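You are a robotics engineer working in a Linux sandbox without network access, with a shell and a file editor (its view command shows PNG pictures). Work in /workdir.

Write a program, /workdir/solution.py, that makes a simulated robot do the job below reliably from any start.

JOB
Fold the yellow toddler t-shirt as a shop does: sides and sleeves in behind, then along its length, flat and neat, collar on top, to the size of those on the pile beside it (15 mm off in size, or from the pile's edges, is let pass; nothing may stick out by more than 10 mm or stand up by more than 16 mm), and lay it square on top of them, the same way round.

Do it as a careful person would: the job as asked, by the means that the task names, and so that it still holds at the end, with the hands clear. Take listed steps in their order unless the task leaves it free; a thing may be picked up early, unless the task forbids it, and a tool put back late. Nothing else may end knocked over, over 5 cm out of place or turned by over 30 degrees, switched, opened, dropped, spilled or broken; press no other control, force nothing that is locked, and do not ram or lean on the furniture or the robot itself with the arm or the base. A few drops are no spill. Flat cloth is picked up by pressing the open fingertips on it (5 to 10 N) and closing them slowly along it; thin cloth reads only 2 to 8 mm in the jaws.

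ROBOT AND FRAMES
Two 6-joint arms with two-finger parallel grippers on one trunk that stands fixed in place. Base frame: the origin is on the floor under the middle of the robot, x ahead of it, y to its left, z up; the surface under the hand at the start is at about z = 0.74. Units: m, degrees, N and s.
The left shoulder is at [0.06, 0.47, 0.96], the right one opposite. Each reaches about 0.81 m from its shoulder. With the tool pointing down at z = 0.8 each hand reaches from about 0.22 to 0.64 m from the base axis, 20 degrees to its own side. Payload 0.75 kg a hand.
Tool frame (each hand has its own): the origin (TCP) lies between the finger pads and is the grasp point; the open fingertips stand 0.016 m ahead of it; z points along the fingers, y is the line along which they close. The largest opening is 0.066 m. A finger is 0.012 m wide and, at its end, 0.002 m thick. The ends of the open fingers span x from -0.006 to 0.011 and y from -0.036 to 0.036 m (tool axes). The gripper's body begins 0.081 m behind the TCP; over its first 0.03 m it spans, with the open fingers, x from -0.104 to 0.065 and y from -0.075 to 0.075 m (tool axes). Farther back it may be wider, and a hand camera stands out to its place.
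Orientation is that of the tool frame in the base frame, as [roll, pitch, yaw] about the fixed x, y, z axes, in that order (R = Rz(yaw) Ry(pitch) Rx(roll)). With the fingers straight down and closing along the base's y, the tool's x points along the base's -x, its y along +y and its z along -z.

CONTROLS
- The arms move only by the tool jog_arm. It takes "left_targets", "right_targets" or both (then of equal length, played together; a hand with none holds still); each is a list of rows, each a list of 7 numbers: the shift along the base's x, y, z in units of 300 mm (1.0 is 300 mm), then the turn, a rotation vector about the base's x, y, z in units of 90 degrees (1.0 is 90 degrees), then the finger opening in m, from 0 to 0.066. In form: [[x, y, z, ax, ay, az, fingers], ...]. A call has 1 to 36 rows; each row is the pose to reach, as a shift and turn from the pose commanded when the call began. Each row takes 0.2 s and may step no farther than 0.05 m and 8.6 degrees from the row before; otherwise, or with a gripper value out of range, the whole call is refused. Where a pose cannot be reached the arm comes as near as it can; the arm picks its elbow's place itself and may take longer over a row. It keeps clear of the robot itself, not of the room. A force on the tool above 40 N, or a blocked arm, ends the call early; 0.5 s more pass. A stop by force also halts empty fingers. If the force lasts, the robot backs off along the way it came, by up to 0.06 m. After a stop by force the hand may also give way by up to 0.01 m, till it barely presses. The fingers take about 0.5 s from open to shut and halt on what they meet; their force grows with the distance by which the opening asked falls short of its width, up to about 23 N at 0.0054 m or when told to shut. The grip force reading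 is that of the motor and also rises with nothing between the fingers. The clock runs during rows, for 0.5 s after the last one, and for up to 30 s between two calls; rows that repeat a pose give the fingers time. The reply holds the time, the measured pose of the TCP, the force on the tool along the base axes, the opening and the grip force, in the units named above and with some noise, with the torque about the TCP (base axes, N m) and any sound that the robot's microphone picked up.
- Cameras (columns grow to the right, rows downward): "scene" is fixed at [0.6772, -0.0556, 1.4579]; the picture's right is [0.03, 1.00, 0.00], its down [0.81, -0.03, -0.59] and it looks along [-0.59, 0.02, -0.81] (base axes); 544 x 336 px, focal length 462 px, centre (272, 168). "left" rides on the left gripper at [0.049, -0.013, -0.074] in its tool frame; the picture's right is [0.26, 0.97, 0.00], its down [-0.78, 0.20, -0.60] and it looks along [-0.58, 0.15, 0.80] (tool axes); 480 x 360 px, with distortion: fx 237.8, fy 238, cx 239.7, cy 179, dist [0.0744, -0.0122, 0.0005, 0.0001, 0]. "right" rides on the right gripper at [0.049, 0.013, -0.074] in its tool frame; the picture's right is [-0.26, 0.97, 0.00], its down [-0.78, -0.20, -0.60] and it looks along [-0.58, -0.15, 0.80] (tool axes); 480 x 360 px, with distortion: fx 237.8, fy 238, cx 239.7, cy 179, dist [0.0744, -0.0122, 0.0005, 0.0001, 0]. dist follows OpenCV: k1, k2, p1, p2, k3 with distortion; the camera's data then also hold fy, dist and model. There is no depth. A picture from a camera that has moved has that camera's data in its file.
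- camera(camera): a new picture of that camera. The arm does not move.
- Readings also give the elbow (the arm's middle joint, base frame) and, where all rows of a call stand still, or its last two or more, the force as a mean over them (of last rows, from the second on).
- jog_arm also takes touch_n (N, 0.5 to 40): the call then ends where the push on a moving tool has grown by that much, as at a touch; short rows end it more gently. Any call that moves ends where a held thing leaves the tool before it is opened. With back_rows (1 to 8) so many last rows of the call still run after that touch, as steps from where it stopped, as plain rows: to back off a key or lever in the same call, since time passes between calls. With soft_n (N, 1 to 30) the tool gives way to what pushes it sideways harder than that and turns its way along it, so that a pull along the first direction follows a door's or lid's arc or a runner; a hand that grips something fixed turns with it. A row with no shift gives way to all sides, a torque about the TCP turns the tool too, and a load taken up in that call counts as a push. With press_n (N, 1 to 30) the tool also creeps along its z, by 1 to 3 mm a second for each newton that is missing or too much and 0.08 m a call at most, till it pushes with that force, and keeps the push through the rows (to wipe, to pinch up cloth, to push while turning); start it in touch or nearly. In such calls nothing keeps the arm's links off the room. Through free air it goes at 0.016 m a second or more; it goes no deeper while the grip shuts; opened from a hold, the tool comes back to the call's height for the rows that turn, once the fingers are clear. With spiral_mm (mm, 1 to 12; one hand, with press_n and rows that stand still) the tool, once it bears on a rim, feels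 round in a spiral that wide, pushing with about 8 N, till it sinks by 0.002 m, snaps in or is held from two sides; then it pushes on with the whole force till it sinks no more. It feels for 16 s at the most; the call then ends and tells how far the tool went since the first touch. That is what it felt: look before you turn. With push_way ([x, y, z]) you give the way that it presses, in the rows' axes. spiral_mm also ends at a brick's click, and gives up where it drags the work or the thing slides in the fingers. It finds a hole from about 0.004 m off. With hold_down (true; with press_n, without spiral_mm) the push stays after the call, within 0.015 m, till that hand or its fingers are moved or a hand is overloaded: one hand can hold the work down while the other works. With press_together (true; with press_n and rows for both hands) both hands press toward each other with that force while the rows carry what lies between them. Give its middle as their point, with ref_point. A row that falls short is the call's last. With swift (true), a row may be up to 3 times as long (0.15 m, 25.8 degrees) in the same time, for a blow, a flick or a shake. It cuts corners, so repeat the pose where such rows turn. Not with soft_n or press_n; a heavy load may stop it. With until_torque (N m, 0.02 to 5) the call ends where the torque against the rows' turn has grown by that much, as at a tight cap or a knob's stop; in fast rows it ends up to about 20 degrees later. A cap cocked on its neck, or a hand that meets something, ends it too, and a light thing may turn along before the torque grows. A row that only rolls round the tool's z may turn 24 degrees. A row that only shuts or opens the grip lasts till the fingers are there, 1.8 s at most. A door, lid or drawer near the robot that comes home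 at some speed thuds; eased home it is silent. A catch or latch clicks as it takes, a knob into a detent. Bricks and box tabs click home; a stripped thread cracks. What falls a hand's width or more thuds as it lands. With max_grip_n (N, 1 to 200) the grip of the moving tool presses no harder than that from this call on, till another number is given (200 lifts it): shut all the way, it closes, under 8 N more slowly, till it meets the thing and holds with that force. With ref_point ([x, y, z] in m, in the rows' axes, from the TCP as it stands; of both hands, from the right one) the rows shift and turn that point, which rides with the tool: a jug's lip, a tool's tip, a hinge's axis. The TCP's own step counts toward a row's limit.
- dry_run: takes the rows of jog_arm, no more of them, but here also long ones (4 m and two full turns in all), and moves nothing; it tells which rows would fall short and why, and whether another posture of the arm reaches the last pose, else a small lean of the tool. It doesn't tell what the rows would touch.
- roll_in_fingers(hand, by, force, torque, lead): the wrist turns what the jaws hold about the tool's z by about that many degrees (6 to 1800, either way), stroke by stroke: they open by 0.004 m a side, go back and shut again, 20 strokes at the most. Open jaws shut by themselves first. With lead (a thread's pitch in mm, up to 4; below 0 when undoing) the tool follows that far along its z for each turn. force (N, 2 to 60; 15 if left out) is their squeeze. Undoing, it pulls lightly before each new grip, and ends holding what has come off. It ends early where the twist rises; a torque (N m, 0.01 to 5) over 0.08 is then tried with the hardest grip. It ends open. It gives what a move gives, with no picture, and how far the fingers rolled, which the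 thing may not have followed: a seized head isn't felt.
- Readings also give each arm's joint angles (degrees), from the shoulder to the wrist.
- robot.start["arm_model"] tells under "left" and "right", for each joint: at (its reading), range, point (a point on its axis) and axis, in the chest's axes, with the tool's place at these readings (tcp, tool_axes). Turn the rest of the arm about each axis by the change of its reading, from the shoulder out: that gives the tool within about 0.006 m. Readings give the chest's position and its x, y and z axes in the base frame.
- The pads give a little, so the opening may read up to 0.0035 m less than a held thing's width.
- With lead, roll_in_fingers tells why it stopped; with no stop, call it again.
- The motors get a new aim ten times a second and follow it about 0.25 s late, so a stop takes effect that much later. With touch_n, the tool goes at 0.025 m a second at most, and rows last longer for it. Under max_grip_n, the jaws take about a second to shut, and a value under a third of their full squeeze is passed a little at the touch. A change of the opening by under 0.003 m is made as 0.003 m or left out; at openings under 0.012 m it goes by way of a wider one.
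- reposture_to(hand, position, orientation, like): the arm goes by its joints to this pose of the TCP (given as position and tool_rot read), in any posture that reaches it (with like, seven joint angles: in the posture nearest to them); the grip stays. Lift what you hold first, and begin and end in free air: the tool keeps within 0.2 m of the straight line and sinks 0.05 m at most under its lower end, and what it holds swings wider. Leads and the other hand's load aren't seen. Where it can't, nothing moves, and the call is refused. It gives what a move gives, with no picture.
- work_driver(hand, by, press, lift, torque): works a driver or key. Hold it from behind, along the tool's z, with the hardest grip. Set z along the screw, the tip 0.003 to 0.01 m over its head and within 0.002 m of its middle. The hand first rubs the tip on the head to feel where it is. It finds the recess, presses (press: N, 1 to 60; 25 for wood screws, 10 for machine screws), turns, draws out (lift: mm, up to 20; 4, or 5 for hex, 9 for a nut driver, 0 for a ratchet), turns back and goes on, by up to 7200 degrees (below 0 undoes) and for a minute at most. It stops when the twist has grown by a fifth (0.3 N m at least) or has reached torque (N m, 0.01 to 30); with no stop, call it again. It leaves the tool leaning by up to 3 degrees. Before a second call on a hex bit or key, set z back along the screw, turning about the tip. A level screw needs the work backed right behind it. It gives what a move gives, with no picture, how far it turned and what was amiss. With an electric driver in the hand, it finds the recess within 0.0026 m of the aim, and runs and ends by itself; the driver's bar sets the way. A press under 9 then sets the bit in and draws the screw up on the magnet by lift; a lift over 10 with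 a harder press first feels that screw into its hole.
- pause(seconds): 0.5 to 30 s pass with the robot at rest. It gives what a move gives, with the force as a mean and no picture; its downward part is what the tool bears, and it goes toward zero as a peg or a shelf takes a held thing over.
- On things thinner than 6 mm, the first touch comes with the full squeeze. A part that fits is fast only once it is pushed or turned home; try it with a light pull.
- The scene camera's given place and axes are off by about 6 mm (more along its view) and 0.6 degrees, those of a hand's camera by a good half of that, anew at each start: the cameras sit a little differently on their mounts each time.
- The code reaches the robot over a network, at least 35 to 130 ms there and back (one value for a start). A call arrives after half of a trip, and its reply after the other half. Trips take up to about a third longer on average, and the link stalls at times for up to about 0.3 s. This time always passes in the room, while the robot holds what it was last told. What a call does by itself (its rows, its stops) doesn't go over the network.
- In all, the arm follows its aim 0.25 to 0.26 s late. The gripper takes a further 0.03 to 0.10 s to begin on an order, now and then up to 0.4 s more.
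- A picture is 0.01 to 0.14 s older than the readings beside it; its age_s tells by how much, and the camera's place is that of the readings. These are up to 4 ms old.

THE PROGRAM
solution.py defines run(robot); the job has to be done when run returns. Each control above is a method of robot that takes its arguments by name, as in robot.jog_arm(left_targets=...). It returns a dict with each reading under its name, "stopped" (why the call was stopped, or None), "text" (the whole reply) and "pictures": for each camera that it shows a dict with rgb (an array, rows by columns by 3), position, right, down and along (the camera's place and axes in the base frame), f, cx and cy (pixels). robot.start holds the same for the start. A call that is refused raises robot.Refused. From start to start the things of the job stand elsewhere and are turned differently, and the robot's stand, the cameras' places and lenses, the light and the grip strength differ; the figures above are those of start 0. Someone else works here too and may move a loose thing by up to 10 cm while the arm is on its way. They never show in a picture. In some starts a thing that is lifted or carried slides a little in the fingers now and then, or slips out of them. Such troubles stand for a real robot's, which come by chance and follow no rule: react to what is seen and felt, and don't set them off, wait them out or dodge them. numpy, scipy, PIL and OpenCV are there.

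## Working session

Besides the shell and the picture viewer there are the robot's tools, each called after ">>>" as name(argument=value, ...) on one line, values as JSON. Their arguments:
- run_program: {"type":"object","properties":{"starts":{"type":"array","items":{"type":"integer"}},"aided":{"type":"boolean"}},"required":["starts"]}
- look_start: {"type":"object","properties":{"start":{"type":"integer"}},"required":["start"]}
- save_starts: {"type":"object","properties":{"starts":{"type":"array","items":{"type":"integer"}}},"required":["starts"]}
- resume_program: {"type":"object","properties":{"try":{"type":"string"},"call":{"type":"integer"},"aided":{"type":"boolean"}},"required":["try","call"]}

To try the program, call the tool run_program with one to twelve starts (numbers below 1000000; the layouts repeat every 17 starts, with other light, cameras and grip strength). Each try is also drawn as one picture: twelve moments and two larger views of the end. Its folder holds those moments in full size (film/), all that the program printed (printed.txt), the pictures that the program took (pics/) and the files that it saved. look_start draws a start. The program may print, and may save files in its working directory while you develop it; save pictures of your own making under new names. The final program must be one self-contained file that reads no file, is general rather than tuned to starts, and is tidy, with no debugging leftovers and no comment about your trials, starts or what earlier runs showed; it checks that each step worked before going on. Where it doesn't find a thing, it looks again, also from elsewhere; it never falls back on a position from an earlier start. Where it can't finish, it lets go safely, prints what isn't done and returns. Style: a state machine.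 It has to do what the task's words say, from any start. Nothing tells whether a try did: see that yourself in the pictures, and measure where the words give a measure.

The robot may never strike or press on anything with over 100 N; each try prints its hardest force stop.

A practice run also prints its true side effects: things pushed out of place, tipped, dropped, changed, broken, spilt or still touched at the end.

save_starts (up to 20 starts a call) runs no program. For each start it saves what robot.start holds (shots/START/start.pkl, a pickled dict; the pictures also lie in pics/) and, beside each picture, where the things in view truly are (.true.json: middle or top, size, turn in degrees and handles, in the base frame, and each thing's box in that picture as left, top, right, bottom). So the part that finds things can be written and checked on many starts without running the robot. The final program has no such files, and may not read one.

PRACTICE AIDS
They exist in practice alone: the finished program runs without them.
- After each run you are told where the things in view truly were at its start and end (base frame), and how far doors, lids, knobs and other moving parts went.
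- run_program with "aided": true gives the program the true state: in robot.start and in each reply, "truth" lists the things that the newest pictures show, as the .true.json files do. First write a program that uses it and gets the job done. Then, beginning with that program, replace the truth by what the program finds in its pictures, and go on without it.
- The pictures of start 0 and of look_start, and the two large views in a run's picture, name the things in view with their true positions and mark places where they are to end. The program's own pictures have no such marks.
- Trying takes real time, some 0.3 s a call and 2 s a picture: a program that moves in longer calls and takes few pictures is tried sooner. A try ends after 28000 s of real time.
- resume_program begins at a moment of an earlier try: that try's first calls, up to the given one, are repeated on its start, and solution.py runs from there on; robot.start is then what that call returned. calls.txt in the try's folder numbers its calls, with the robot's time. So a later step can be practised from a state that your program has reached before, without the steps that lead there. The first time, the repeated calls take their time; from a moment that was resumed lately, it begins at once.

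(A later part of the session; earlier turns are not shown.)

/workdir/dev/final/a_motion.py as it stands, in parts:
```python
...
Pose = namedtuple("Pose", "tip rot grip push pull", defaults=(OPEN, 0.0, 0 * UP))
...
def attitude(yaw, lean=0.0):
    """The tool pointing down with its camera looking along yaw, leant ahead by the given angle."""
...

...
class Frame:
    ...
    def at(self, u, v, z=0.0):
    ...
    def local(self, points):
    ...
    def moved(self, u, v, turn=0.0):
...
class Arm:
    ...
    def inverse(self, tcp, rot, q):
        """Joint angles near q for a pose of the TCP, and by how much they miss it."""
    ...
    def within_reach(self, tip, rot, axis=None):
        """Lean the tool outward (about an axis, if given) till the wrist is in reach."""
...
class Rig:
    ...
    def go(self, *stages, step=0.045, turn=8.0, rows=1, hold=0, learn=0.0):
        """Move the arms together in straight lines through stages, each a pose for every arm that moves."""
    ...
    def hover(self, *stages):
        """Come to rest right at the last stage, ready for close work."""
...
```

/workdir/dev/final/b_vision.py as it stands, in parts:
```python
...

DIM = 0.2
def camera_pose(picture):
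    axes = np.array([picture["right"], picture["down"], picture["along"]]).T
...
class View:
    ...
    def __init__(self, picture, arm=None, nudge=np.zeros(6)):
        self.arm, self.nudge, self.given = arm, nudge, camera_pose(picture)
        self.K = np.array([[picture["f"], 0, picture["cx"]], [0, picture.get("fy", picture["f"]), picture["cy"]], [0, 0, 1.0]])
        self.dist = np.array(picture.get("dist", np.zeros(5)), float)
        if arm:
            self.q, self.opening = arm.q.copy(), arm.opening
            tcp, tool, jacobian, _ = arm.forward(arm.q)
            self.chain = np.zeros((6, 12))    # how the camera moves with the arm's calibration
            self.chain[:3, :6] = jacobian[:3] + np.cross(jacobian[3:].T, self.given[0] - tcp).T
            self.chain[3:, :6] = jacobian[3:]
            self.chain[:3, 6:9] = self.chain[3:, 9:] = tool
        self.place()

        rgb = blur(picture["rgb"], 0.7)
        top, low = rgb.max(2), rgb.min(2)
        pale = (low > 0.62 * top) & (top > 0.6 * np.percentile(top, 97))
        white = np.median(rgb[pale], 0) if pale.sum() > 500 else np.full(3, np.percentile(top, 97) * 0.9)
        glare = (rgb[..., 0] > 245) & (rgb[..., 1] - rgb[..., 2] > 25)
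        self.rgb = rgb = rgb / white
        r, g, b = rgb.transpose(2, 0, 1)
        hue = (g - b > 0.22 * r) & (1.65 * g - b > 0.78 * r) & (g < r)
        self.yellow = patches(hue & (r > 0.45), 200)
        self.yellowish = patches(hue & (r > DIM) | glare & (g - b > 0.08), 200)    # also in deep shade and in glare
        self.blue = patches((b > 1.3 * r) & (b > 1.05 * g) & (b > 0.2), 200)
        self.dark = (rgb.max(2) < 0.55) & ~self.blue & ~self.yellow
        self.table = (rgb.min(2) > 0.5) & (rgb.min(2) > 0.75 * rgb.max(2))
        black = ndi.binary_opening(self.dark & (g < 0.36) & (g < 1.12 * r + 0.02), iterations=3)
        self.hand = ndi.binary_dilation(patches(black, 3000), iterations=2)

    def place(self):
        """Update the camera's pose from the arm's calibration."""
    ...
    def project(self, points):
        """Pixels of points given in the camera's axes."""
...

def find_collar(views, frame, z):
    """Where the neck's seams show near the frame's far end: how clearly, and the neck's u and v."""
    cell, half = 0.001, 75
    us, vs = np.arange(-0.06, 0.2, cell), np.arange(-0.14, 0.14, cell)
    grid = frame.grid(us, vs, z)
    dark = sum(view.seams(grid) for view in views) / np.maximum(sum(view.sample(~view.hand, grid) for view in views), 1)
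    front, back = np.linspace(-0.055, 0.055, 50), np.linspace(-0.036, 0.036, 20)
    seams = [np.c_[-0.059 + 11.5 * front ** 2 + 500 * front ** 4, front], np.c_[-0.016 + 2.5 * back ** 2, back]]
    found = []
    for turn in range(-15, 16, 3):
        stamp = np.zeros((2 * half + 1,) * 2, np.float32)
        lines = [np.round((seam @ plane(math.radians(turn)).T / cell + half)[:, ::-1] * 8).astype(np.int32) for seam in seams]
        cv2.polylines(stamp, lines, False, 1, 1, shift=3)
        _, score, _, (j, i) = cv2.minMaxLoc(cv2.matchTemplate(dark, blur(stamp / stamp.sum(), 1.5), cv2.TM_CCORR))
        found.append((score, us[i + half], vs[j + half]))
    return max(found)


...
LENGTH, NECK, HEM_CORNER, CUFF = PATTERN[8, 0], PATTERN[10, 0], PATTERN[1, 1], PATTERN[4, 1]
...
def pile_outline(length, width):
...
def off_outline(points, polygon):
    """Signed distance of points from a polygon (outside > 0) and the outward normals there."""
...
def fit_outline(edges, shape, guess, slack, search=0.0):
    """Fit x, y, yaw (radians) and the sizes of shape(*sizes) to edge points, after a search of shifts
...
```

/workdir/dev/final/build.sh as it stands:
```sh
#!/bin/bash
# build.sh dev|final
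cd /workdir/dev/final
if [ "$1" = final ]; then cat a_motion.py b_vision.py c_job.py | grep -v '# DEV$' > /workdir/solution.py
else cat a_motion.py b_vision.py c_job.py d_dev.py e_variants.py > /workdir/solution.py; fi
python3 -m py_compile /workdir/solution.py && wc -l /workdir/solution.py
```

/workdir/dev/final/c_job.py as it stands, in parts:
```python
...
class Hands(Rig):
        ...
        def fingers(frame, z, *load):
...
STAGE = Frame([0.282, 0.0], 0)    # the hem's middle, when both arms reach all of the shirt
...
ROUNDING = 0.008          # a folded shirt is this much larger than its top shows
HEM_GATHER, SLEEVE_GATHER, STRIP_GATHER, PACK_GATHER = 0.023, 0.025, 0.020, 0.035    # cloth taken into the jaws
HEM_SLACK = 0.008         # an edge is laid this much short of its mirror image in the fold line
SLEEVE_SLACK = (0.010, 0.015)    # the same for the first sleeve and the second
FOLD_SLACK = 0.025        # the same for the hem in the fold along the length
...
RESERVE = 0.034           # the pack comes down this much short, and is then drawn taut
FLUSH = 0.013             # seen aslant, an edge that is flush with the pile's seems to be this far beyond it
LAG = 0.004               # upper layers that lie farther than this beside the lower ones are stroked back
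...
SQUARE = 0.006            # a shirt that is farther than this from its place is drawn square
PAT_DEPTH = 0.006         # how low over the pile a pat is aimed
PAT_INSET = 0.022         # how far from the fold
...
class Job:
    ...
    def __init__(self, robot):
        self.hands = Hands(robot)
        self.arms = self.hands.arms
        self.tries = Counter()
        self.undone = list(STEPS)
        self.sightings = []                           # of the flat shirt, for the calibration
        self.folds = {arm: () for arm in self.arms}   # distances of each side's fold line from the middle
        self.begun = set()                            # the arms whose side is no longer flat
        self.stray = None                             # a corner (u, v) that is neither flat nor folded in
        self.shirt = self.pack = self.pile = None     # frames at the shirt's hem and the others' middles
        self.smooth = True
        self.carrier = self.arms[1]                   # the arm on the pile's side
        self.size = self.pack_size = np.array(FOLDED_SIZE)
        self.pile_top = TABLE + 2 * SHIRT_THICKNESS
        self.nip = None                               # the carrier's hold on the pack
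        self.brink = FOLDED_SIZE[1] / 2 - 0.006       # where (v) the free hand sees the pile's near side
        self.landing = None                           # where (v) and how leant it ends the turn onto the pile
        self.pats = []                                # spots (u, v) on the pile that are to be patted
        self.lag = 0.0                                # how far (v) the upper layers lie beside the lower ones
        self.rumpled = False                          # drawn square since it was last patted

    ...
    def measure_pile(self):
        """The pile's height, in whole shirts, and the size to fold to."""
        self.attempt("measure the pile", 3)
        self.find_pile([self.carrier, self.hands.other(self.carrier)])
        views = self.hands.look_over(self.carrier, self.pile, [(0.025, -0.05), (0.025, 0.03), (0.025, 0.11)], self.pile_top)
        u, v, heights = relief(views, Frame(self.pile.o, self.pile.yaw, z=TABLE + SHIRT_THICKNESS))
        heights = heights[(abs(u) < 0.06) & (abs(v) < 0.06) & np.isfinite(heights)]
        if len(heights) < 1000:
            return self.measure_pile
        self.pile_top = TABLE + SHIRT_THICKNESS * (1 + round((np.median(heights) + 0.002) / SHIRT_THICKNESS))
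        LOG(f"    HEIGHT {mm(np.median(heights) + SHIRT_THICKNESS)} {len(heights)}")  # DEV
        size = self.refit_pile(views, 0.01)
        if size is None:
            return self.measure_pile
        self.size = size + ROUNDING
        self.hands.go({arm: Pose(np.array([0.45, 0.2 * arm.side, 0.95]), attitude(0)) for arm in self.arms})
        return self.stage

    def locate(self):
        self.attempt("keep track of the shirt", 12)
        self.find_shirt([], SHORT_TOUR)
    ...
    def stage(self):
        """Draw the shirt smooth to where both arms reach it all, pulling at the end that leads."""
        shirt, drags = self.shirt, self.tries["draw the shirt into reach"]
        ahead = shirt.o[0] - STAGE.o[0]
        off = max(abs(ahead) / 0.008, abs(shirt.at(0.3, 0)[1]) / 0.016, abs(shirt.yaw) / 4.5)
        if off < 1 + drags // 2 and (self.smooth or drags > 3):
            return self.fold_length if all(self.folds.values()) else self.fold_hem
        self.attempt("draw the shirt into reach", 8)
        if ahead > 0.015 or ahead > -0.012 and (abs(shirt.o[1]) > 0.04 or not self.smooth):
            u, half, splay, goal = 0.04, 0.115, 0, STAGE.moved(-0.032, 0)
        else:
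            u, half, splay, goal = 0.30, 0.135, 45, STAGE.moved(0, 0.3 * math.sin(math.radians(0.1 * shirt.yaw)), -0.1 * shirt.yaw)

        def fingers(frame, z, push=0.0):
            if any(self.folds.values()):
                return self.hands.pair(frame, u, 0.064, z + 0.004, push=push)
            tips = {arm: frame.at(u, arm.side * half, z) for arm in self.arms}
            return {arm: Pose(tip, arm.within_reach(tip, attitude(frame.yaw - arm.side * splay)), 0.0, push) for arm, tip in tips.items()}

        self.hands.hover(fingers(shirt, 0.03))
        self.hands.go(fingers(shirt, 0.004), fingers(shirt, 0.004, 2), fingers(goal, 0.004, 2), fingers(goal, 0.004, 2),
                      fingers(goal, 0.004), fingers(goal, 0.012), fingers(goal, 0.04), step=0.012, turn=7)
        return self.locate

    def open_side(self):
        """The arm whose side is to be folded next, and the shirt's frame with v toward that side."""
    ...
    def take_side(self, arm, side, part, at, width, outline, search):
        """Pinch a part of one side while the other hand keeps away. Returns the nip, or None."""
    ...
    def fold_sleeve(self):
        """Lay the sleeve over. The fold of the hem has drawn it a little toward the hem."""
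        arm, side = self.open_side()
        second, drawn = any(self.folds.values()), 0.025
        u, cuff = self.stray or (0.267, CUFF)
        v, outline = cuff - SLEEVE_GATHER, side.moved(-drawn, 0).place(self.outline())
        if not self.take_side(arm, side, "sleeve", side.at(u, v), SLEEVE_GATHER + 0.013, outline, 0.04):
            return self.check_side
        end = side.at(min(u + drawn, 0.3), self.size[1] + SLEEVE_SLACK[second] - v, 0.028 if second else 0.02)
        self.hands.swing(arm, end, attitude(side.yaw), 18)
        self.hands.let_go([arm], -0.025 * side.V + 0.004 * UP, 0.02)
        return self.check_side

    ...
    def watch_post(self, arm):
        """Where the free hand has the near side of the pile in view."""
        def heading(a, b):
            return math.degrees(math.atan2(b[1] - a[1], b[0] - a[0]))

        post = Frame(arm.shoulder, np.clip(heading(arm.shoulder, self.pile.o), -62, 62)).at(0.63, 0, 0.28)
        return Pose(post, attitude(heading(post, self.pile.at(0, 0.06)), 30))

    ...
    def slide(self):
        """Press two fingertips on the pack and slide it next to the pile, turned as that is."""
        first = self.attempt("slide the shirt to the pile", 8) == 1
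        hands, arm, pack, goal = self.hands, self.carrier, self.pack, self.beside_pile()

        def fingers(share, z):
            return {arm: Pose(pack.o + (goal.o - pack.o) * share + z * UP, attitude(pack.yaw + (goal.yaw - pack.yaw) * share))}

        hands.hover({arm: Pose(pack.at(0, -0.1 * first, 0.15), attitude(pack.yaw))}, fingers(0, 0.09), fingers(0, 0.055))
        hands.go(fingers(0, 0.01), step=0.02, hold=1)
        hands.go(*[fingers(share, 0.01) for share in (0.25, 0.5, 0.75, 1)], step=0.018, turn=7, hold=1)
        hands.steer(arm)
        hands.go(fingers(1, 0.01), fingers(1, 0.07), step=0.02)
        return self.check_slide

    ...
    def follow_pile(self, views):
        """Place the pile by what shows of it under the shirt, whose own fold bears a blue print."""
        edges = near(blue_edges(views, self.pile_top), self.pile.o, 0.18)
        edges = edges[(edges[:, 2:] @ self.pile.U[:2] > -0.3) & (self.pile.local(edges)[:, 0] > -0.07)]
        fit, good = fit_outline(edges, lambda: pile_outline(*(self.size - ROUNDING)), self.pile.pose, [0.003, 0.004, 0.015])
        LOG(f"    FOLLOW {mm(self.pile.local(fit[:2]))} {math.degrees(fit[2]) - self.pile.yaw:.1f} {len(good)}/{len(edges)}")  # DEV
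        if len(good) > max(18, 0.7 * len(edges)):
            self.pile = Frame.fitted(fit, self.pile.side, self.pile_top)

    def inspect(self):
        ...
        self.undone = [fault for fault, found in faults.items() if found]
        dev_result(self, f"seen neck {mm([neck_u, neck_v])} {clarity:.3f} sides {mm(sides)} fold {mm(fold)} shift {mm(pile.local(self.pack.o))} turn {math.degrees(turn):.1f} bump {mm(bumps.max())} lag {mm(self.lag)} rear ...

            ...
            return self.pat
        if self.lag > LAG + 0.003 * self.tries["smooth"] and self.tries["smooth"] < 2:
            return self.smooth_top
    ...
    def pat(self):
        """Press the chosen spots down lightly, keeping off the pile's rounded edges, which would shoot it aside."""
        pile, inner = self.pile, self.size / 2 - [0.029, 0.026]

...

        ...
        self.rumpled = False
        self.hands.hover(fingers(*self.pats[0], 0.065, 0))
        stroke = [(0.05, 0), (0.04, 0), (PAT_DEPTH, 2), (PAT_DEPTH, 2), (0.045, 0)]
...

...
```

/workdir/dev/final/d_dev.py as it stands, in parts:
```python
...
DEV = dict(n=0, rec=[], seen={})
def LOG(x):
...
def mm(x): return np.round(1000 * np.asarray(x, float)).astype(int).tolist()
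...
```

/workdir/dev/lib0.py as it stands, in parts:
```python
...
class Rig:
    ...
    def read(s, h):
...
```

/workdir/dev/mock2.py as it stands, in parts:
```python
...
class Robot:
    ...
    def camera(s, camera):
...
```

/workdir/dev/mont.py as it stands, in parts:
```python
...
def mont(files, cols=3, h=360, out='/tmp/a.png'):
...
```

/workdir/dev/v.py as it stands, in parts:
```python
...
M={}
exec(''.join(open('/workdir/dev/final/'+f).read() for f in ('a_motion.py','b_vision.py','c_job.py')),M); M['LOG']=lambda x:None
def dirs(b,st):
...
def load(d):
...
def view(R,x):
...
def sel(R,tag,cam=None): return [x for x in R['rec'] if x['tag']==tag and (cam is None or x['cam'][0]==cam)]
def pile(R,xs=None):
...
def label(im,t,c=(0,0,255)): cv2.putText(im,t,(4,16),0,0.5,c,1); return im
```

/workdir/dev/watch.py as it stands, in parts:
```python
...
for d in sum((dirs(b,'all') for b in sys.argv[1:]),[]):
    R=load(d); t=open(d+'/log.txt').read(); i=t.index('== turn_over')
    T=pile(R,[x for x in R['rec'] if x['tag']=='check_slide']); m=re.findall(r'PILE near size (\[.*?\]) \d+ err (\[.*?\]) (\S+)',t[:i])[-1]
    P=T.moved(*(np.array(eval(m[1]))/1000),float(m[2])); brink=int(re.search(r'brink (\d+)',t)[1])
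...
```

```bash
cd /workdir/dev; python3 pats.py 022 023 024 | grep -v sleeve | cut -c1-170; grep -n -A1 "inspect\]" /workdir/runs/024_start2637/log.txt | grep "r tip" | head -6 | cut -c1-150
```

```text
l [ -8. -19.] [2. 5.] [-13 -27] [-5 -8]
r [-5. 12.] [8. 6.] [-14   2] [12 18]
0.8 2633 15 6 [[0, -1, -1], [-1, 1, -2], [-3, 1, -8]] 51 28 [-3 -4] [0. 0.]
1.0 2570 3 6 [[-2, 0, -2], [-1, -1, -2], [1, -3, -8]] 80 33 [-3 -4] [0. 0.]
1.6 2547 14 6 [[-2, 0, 1], [1, 2, 1], [0, 2, -10]] 50 29 [-4 -1] [0. 0.]
1.6 2637 2 6 [[4, 1, 3], [-5, -1, -4], [-5, 0, -5]] 52 33 [-68  -6] [49. -8.]
2.2 2608 7 6 [[-2, -1, 0], [-2, -1, -2], [1, 0, -5]] 47 31 [-4 -1] [0. 0.]
2.4 2454 6 6 [[1, -1, 0], [-2, 1, -2], [-2, 3, -5]] 54 30 [-2  0] [0. 0.]
2.6 2566 16 6 [[-1, 0, 1], [1, -1, -2], [0, -2, -4]] 45 32 [-13   1] [0. 0.]
3.2 2508 9 6 [[-2, -3, 0], [2, 1, 1], [4, 2, -7]] 50 29 [-3 -1] [0. 0.]
3.4 2527 11 6 [[0, 0, 1], [-2, 5, 0], [-1, 3, -5]] 48 29 [-4 -2] [1. 0.]
5.0 2588 4 6 [[2, -1, 0], [-1, 3, 0], [-1, 2, -2]] 55 31 [-7 -2] [0. 1.]
5.8 2473 8 6 [[3, -2, 1], [-2, 1, 0], [0, 3, 0]] 46 30 [-3  2] [0. 0.]
8.4 2490 8 6 [[1, -1, -1], [-1, 0, 2], [1, 1, 3]] 47 32 [-1 -1] [0. 0.]
244-    r tip=[0.4001, -0.5936, 0.9703] err=[0.3, 0.4, 0.3] rerr=[0.3, -0.3, 0.1] F=[-2.2, 2.2, -1.3] o=0.0659 g=0.2 q=[-27, 3, 102, 11, 78, 79]
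246-    r tip=[0.3841, -0.5331, 0.9717] err=[0.9, 2.2, 1.7] rerr=[0.1, -0.1, 0.0] F=[2.7, -1.0, 0.6] o=0.0659 g=0.1 q=[-19, -4, 110, 11, 76, 87]
248-    r tip=[0.4491, -0.5248, 0.9679] err=[-0.5, 1.9, -2.1] rerr=[0.2, 0.1, -0.0] F=[-2.0, 0.4, -0.5] o=0.0659 g=0.0 q=[-15, 7, 97, 11, 77, 91]
250-    r tip=[0.4083, -0.4665, 0.9696] err=[2.2, 2.7, -0.4] rerr=[-0.2, -0.2, -0.1] F=[2.1, -0.5, 0.5] o=0.0659 g=0.1 q=[-6, -2, 109, 11, 73, 99]
252-    r tip=[0.4629, -0.458, 0.9719] err=[-0.3, -0.7, 1.9] rerr=[0.0, -0.1, -0.2] F=[-2.1, 0.0, -0.3] o=0.0659 g=0.0 q=[-4, 8, 96, 11, 75, 102]
266-    r tip=[0.3969, -0.5904, 0.9693] err=[-2.9, 3.6, -0.7] rerr=[-0.2, -0.5, 0.3] F=[-0.3, 0.2, -1.8] o=0.0659 g=0.1 q=[-27, 2, 103, 11, 78, 79]
```

```bash
cd /workdir/dev; cat > wp.py <<'E'
from v import *
import math
R=load(dirs('024','2637')[0]); x=sel(R,'draw_flush','l')[0]; w=view(R,x); a=R['A']['left']
L=[(.438,-.461,-4),(.45,-.418,17),(.399,-.503,-19),(.5,-.384,20),(.375,-.401,11),(.434,-.456,-6),(.516,-.366,-17),(.337,-.364,17),(.298,-.39,-28),(.484,-.399,-10),(.456,-.434,-22),(.48,-.498,-28),(.379,-.396,-27),(.473,-.401,13),(.518,-.357,-1),(.518,-.366,19),(.413,-.443,-10)]
F=M['Frame']; hd=lambda a,b:math.degrees(math.atan2(b[1]-a[1],b[0]-a[0]))
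ims=[]
for off,lean,rad in ((0,30,.63),(-9,35,.655),(9,35,.655),(-14,38,.655)):
    im=np.ascontiguousarray(x['pic']['rgb'][...,::-1]).copy(); im[~w.hand]=230
    for k,(px,py,yaw) in enumerate(L):
        P=F((px,py),yaw,1,.78); post=F(a.shoulder,np.clip(hd(a.shoulder,P.o),-62,62)).at(rad,0,.28)
        rot=M['attitude'](hd(post,P.at(0,.06))+off,lean); rot2=a.within_reach(post,rot)
        tcp=post-M['TIP']*rot2[:,2]; c=tcp+rot2@a.camera[0]; cr=rot2@a.camera[1]
        pts=np.array([P.at(u,v) for u,v in ((-.1,.09),(.08,.09),(.08,-.09),(-.1,-.09))]); p=w.project((pts-c)@cr).astype(np.int32)
        cv2.polylines(im,[p],True,(0,160,0),1); cv2.line(im,tuple(p[0]),tuple(p[1]),(0,0,255),1)
        if off==-9: q,miss=a.inverse(tcp,rot2,x['q']); print(k,post.round(2),np.degrees(q).round(),round(miss,4),round(np.degrees(np.linalg.norm(M['rotation_vector'](rot2@rot.T))),1))
    ims.append(label(im[::-1,::-1].copy(),f'{off} {lean} {rad}'))
mont(ims,2,360)
E
python3 wp.py
```

```text
0 [ 0.37 -0.11  1.02] [ 57.  42.  37.  17.  69. -29.] 0.0001 0.5
1 [ 0.37 -0.11  1.02] [ 57.  42.  37.  17.  69. -29.] 0.0001 0.5
2 [ 0.37 -0.11  1.02] [ 56.  42.  38.  21.  69. -37.] 0.0 2.5
3 [ 0.37 -0.11  1.02] [ 60.  40.  42.   8.  64. -14.] 0.0 0.0
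4 [ 0.37 -0.11  1.02] [ 54.  43.  38.  27.  69. -50.] 0.0 6.0
5 [ 0.37 -0.11  1.02] [ 57.  43.  37.  17.  69. -30.] 0.0001 0.5
6 [ 0.37 -0.11  1.02] [62. 39. 44. -0. 63.  1.] 0.0 0.0
7 [ 0.37 -0.11  1.02] [ 52.  45.  37.  34.  71. -67.] 0.0 12.0
8 [ 0.37 -0.11  1.02] [ 52.  44.  38.  32.  70. -63.] 0.0001 10.5
9 [ 0.37 -0.11  1.02] [ 60.  39.  43.   6.  64. -11.] 0.0 0.0
10 [ 0.37 -0.11  1.02] [ 59.  41.  40.  11.  66. -20.] 0.0 0.0
11 [ 0.37 -0.11  1.02] [ 59.  40.  41.  11.  66. -19.] 0.0 0.0
12 [ 0.37 -0.11  1.02] [ 56.  43.  37.  20.  69. -36.] 0.0 2.0
13 [ 0.37 -0.11  1.02] [ 58.  41.  40.  12.  66. -21.] 0.0 0.0
14 [ 0.38 -0.1   1.02] [61. 39. 44.  1. 63. -3.] 0.0 0.0
15 [ 0.37 -0.1   1.02] [60. 39. 43.  5. 63. -9.] 0.0 0.0
16 [ 0.37 -0.11  1.02] [ 56.  42.  38.  19.  69. -33.] 0.0 1.5
```

View /tmp/a.png

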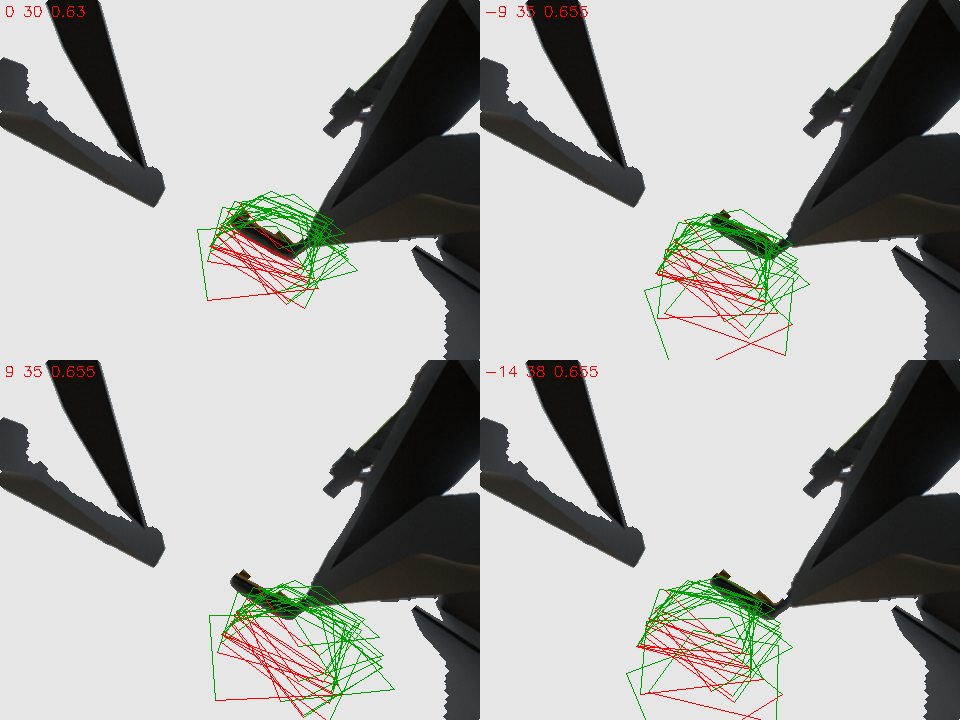

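```bash
cd /workdir/dev/final; python3 - <<'E'
import re
b=open('b_vision.py').read()
b=b.replace("DIM = 0.2\n","").replace("(r > DIM)","(r > 0.2)")
open('b_vision.py','w').write(b)
c=open('c_job.py').read()
def rep(a,b_):
    global c
    assert c.count(a)==1,(a,c.count(a)); c=c.replace(a,b_)
rep("SLEEVE_SLACK = (0.010, 0.015)","SLEEVE_SLACK = (0.016, 0.019)")
rep("FLUSH = 0.013 ","FLUSH = 0.010 ")
rep("PAT_DEPTH = 0.006","PAT_DEPTH = 0.008")
rep(".at(0.63, 0, 0.28)\n        return Pose(post, attitude(heading(post, self.pile.at(0, 0.06)), 30))",".at(0.635, 0, 0.28)\n        return Pose(post, attitude(heading(post, self.pile.at(0, 0.06)) - 9 * arm.side, 32))")
rep("self.hands.hover(fingers(*self.pats[0], 0.065, 0))","self.hands.go(fingers(*self.pats[0], 0.065, 0), hold=1)")
rep("self.size / 2 - [0.029, 0.026]","self.size / 2 - [0.031, 0.026]")
# staging away from the pile
rep("""        self.smooth = True
        self.carrier""","""        self.place = STAGE                            # where the shirt is folded
        self.smooth = True
        self.carrier""")
rep("""        self.size = size + ROUNDING
""","""        self.size = size + ROUNDING
        cuff = self.pile.local(STAGE.at(0.275, self.carrier.side * CUFF))
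        room = off_outline(cuff[None], pile_outline(*self.size))[0][0]
        self.place = STAGE.moved(0, -self.carrier.side * np.clip(0.045 - room, 0, 0.018))
        LOG(f"    ROOM {mm(room)}")  # DEV
""")
rep("""        shirt, drags = self.shirt, self.tries["draw the shirt into reach"]
        ahead = shirt.o[0] - STAGE.o[0]
        off = max(abs(ahead) / 0.008, abs(shirt.at(0.3, 0)[1]) / 0.016, abs(shirt.yaw) / 4.5)
""","""        shirt, place, drags = self.shirt, self.place, self.tries["draw the shirt into reach"]
        ahead, aside = place.local(shirt.o)
        off = max(abs(ahead) / 0.008, abs(place.local(shirt.at(0.3, 0))[1]) / 0.016, abs(shirt.yaw) / 4.5)
""")
rep("(abs(shirt.o[1]) > 0.04 or not self.smooth)","(abs(aside) > 0.04 or not self.smooth)")
rep("0, STAGE.moved(-0.032, 0)","0, place.moved(-0.032, 0)")
rep("45, STAGE.moved(0, 0.3","45, place.moved(0, 0.3")
rep('''The fold of the hem has drawn it a little toward the hem."""
        arm, side = self.open_side()
        second, drawn = any(self.folds.values()), 0.025
        u, cuff = self.stray or (0.267, CUFF)
        v, outline = cuff - SLEEVE_GATHER, side.moved(-drawn, 0).place(self.outline())
        if not self.take_side(arm, side, "sleeve", side.at(u, v), SLEEVE_GATHER + 0.013, outline, 0.04):
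            return self.check_side
        end = side.at(min(u + drawn, 0.3), self.size[1]''','''The fold of the hem has drawn it a little inward and toward the hem."""
        arm, side = self.open_side()
        second, drawn = any(self.folds.values()), side if self.stray else side.moved(-0.025, -0.011)
        u, cuff = self.stray or (0.292, CUFF)
        v = cuff - SLEEVE_GATHER
        if not self.take_side(arm, side, "sleeve", drawn.at(u, v), SLEEVE_GATHER + 0.013, drawn.place(self.outline()), 0.04):
            return self.check_side
        end = side.at(min(u + 0.025, 0.292), self.size[1]''')
rep("""self.pile.pose, [0.003, 0.004, 0.015])
""","""self.pile.pose, [0.003, 0.004, 0.015])
        if len(edges) > 150 and len(good) < 0.5 * len(edges):
            fit, good = fit_outline(edges, lambda: pile_outline(*(self.size - ROUNDING)), self.pile.pose, [0.02, 0.02, 0.1], 0.056)
""")
open('c_job.py','w').write(c)
E
grep -h FOLLOW /workdir/runs/02[34]_*/log.txt | awk '{print $NF}' | tr '\n' ' '
cd /workdir/dev; cat > fol.py <<'E'
from v import *
import math
for d in sum((dirs(b,'all') for b in sys.argv[1:]),[]):
    R=load(d); t=open(d+'/log.txt').read()
    if 'FOLLOW' not in t: continue
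    i=t.index('== turn_over')
    T=pile(R,[x for x in R['rec'] if x['tag']=='check_slide']); m=re.findall(r'PILE near size (\[.*?\]) \d+ err (\[.*?\]) (\S+)',t[:i])[-1]
    P=T.moved(*(np.array(eval(m[1]))/1000),float(m[2])); size=np.array(eval(re.search(r"PILE near size (\[.*?\])", t)[1]))/1000+.008
    xs=sel(R,'inspect'); 
    for k in range(0,len(xs),5):
        V=[view(R,x) for x in xs[k:k+5]]; job=object.__new__(M['Job']); job.pile=P; job.size=size; job.pile_top=.78; out=[]; M['LOG']=out.append; M['mm']=lambda x:np.round(1000*np.asarray(x,float)).astype(int).tolist()
        job.follow_pile(V); P=job.pile; T=pile(R,xs[:k+5]); Y=xs[k+4]['truth']['yellow']; box=T.local(np.array(Y['corners']))*1000
        sides,fold=M['extents'](V,P,size/2); cl,nu,nv=M['find_collar'](V,P,.013)
        print(d[-4:],out[0].strip(),'err',M['mm'](T.local(P.o)),'sides',M['mm'](sides),'fold',M['mm'](fold),'lag',M['mm'](nv-(sides[0,1]-sides[1,1])/2-.002),'| v',round(box[:,1].max()),round(box[:,1].min()),'u',round(box[:,0].min()))
E
python3 fol.py 024
```

```text
0/0 0/0 0/0 0/0 22/37 47/50 79/83 0/0 0/0 42/43 76/77 38/39 35/35 218/313 224/317 0/0 0/0 0/0 0/0 0/0 0/0 0/0 0/0 0/0 0/0 0/0 22/24 0/0 0/0 0/0 176/222 187/208 0/0 0/0 150/152 0/0 0/0 104/107 49/53 32/35 52/53 0/0 0/0 81/83 102/109 0/0 0/0 0/0 109/110 85/86 0/0 0/0 40/42 45/46 0/0 0/0 0/0 0/297 0/297 0/129 2454 FOLLOW [0, 0] -0.0 47/50 err [-1, 2] sides [[87, 99], [89, 81]] fold [112, 109] lag 6 | v 88 -83 u -112
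2454 FOLLOW [0, 0] -0.0 79/83 err [-1, 3] sides [[89, 102], [87, 81]] fold [113, 107] lag 3 | v 99 -86 u -113
2454 FOLLOW [0, 0] 0.0 0/0 err [-1, 3] sides [[87, 99], [87, 84]] fold [107, 102] lag 1 | v 94 -86 u -106
2454 FOLLOW [0, 0] 0.0 0/0 err [-1, 3] sides [[88, 101], [86, 83]] fold [106, 102] lag 0 | v 94 -86 u -104
2473 FOLLOW [2, -2] 0.1 42/43 err [-1, 0] sides [[92, 97], [81, 74]] fold [98, 84] lag 4 | v 96 -74 u -96
2473 FOLLOW [1, 0] 0.1 76/77 err [0, 1] sides [[96, 100], [76, 72]] fold [102, 87] lag 1 | v 98 -73 u -99
2473 FOLLOW [1, -1] 0.1 38/39 err [1, 1] sides [[94, 98], [78, 76]] fold [101, 87] lag -5 | v 98 -76 u -96
2473 FOLLOW [0, 0] 0.1 35/35 err [1, 1] sides [[94, 97], [78, 77]] fold [101, 89] lag -3 | v 97 -79 u -96
2490 FOLLOW [4, 0] -0.5 219/315 err [-3, 0] sides [[100, 106], [67, 68]] fold [90, 88] lag 4 | v 104 -64 u -92
2490 FOLLOW [4, 0] -0.4 224/317 err [1, 0] sides [[98, 106], [66, 67]] fold [97, 84] lag 0 | v 104 -66 u -94
2490 FOLLOW [0, 0] 0.0 0/0 err [1, 0] sides [[89, 94], [77, 79]] fold [99, 87] lag -8 | v 94 -78 u -94
2490 FOLLOW [0, 0] 0.0 0/0 err [1, 0] sides [[89, 93], [77, 79]] fold [99, 87] lag -14 | v 93 -79 u -93
2490 FOLLOW [0, 0] 0.0 0/0 err [1, 0] sides [[90, 94], [76, 82]] fold [94, 85] lag -13 | v 93 -82 u -93
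2490 FOLLOW [0, 0] 0.0 0/0 err [1, 0] sides [[91, 94], [77, 82]] fold [93, 86] lag -6 | v 94 -83 u -92
2508 FOLLOW [0, 0] 0.0 0/0 err [7, 3] sides [[89, 106], [92, 86]] fold [104, 97] lag 8 | v 102 -83 u -98
2508 FOLLOW [0, 0] 0.0 0/0 err [7, 3] sides [[89, 103], [90, 88]] fold [106, 95] lag 8 | v 108 -85 u -102
2508 FOLLOW [0, 0] 0.0 0/0 err [7, 3] sides [[85, 95], [93, 93]] fold [106, 96] lag 5 | v 98 -89 u -101
2527 FOLLOW [0, 0] 0.0 0/0 err [1, -4] sides [[86, 82], [88, 91]] fold [89, 93] lag 0 | v 80 -85 u -89
2527 FOLLOW [0, 0] 0.0 0/0 err [0, -4] sides [[85, 83], [88, 92]] fold [93, 102] lag -4 | v 78 -89 u -97
2547 FOLLOW [0, 0] 0.0 0/0 err [2, -2] sides [[94, 97], [82, 80]] fold [99, 102] lag 11 | v 98 -79 u -96
2547 FOLLOW [0, 0] 0.0 0/0 err [2, -2] sides [[95, 98], [82, 80]] fold [100, 103] lag 3 | v 93 -79 u -102
2547 FOLLOW [1, 0] -0.1 22/24 err [3, -1] sides [[94, 96], [83, 80]] fold [102, 106] lag 3 | v 93 -79 u -102
2547 FOLLOW [0, 0] 0.0 0/0 err [3, -1] sides [[92, 95], [86, 83]] fold [101, 100] lag 3 | v 93 -79 u -100
2547 FOLLOW [0, 0] 0.0 0/0 err [3, -1] sides [[92, 96], [86, 84]] fold [101, 101] lag 2 | v 93 -80 u -100
2566 FOLLOW [0, 0] 0.0 0/0 err [-6, 17] sides [[88, 100], [103, 98]] fold [114, 95] lag 10 | v 104 -78 u -108
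2566 FOLLOW [0, -9] 1.0 176/222 err [-6, 8] sides [[100, 110], [92, 86]] fold [120, 108] lag 9 | v 114 -73 u -120
2566 FOLLOW [0, -2] 0.9 186/208 err [-6, 6] sides [[99, 104], [92, 89]] fold [119, 111] lag 6 | v 102 -78 u -120
2566 FOLLOW [0, 0] 0.0 0/0 err [-6, 6] sides [[98, 103], [93, 94]] fold [113, 99] lag 3 | v 102 -86 u -107
2566 FOLLOW [0, 0] 0.0 0/0 err [-6, 6] sides [[97, 104], [95, 95]] fold [111, 98] lag 4 | v 104 -87 u -106
2566 FOLLOW [6, 4] 0.6 150/152 err [-6, 6] sides [[91, 97], [102, 102]] fold [120, 104] lag 5 | v 99 -92 u -116
2566 FOLLOW [0, 0] 0.0 0/0 err [-7, 6] sides [[96, 98], [96, 102]] fold [102, 97] lag 2 | v 97 -94 u -98
2566 FOLLOW [0, 0] 0.0 0/0 err [-7, 6] sides [[98, 98], [95, 101]] fold [102, 97] lag 2 | v 97 -93 u -99
2570 FOLLOW [3, 0] -0.2 104/107 err [2, -3] sides [[86, 99], [78, 73]] fold [110, 87] lag 15 | v 98 -69 u -108
2570 FOLLOW [-1, 0] 0.5 49/53 err [1, -3] sides [[82, 98], [82, 76]] fold [112, 99] lag 16 | v 100 -86 u -112
2570 FOLLOW [0, 0] -0.0 32/35 err [1, -3] sides [[72, 85], [89, 85]] fold [110, 101] lag 8 | v 83 -93 u -109
2570 FOLLOW [0, 0] 0.1 52/53 err [2, -2] sides [[70, 83], [90, 85]] fold [110, 101] lag 6 | v 86 -93 u -107
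2570 FOLLOW [0, 0] 0.0 0/0 err [0, -3] sides [[79, 85], [83, 84]] fold [100, 101] lag 6 | v 80 -81 u -98
2570 FOLLOW [0, 0] 0.0 0/0 err [0, -3] sides [[83, 89], [80, 82]] fold [98, 102] lag 7 | v 84 -78 u -97
2588 FOLLOW [2, 0] -0.3 82/83 err [10, 4] sides [[95, 108], [77, 76]] fold [103, 99] lag -1 | v 107 -69 u -98
2588 FOLLOW [-2, -1] 0.5 102/109 err [8, 2] sides [[95, 109], [77, 76]] fold [106, 95] lag -2 | v 105 -72 u -106
2588 FOLLOW [0, 0] 0.0 0/0 err [8, 3] sides [[88, 100], [80, 84]] fold [106, 94] lag -12 | v 101 -82 u -104
2588 FOLLOW [0, 0] 0.0 0/0 err [8, 3] sides [[87, 98], [80, 86]] fold [105, 93] lag -13 | v 98 -84 u -103
2588 FOLLOW [0, 0] 0.0 0/0 err [8, 3] sides [[87, 98], [82, 89]] fold [104, 95] lag -10 | v 99 -87 u -103
2608 FOLLOW [1, 0] -0.7 109/110 err [1, -3] sides [[93, 93], [69, 77]] fold [94, 99] lag 7 | v 94 -73 u -92
2608 FOLLOW [1, 1] -0.2 85/86 err [2, -2] sides [[93, 94], [71, 79]] fold [100, 99] lag 3 | v 94 -75 u -97
2608 FOLLOW [0, 0] 0.0 0/0 err [2, -2] sides [[87, 87], [78, 88]] fold [102, 101] lag 1 | v 88 -84 u -99
2608 FOLLOW [0, 0] 0.0 0/0 err [2, -2] sides [[84, 86], [81, 90]] fold [102, 101] lag 0 | v 86 -89 u -97
2633 FOLLOW [-1, 3] 0.2 40/42 err [-2, 1] sides [[82, 73], [84, 95]] fold [86, 97] lag 8 | v 80 -96 u -87
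2633 FOLLOW [-1, 0] 0.0 45/46 err [-2, 1] sides [[81, 73], [86, 96]] fold [90, 100] lag -2 | v 84 -92 u -101
2633 FOLLOW [0, 0] 0.0 0/0 err [-1, 1] sides [[83, 78], [85, 90]] fold [97, 101] lag 4 | v 84 -87 u -101
2633 FOLLOW [0, 0] 0.0 0/0 err [-1, 1] sides [[83, 80], [85, 90]] fold [98, 101] lag 0 | v 84 -85 u -102
2637 FOLLOW [0, 0] 0.0 0/0 err [6, 4] sides [[83, 90], [95, 88]] fold [100, 93] lag 11 | v 87 -85 u -99
2637 FOLLOW [49, 8] 3.3 297/297 err [6, 3] sides [[84, 90], [95, 90]] fold [136, 144] lag -2 | v 83 -93 u -155
2637 FOLLOW [0, 0] 0.1 297/297 err [6, 3] sides [[84, 90], [95, 90]] fold [136, 144] lag -5 | v 83 -94 u -156
2637 FOLLOW [49, -3] -2.6 344/344 err [6, 5] sides [[83, 90], [94, 90]] fold [99, 99] lag 8 | v 80 -89 u -192
```

```bash
cd /workdir/dev/final; sed -i 's/self.lag > LAG + 0.003 \* self.tries\["smooth"\] and self.tries\["smooth"\] < 2/self.lag > LAG + 0.003 * self.tries["smooth"] and self.tries["smooth"] < 3/' c_job.py; ./build.sh dev; cd /workdir/dev; (timeout 250 python3 mock2.py 15 > /tmp/m15.txt 2>&1 &  timeout 250 python3 mock2.py 8 > /tmp/m8.txt 2>&1; wait); tail -n 3 /tmp/m15.txt /tmp/m8.txt; for s in 15 8; do grep -E "==|ROOM|IK miss|SIDE|Traceback|Error" /tmp/mock/start$s/log.txt | tr '\n' ' ' | cut -c1-1200; echo; done
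```

```text
1529 /workdir/solution.py
==> /tmp/m15.txt <==
The shirt lies folded on the pile.
done, sim time 238.4 unused []

==> /tmp/m8.txt <==
The shirt lies folded on the pile.
done, sim time 308.0 unused []
== survey == measure_pile     ROOM 21 == stage == locate == stage == locate == stage == fold_hem == fold_sleeve == check_side == fold_hem == fold_sleeve == check_side == fold_length == check_pack == seek_pile     SIDE 40 [76, 77, 77, 78, 80] == slide == check_slide == take_pack == turn_over == draw_flush     SIDE 0 0     SIDE 0 0 == release == inspect == pat == inspect == smooth_top == inspect == smooth_top == inspect == smooth_top == inspect 

== survey == measure_pile     ROOM 190 == stage == locate == stage == fold_hem == fold_sleeve == check_side == fold_hem == fold_sleeve == check_side == fold_length == check_pack == seek_pile     SIDE 40 [75, 76, 77, 78, 79] == slide == check_slide == take_pack == turn_over == draw_flush     SIDE 0 0     SIDE 0 0 == release == inspect == pat == inspect == smooth_top == inspect == smooth_top == inspect == smooth_top == inspect == square == inspect == square == inspect == square == inspect == pat == inspect 
```

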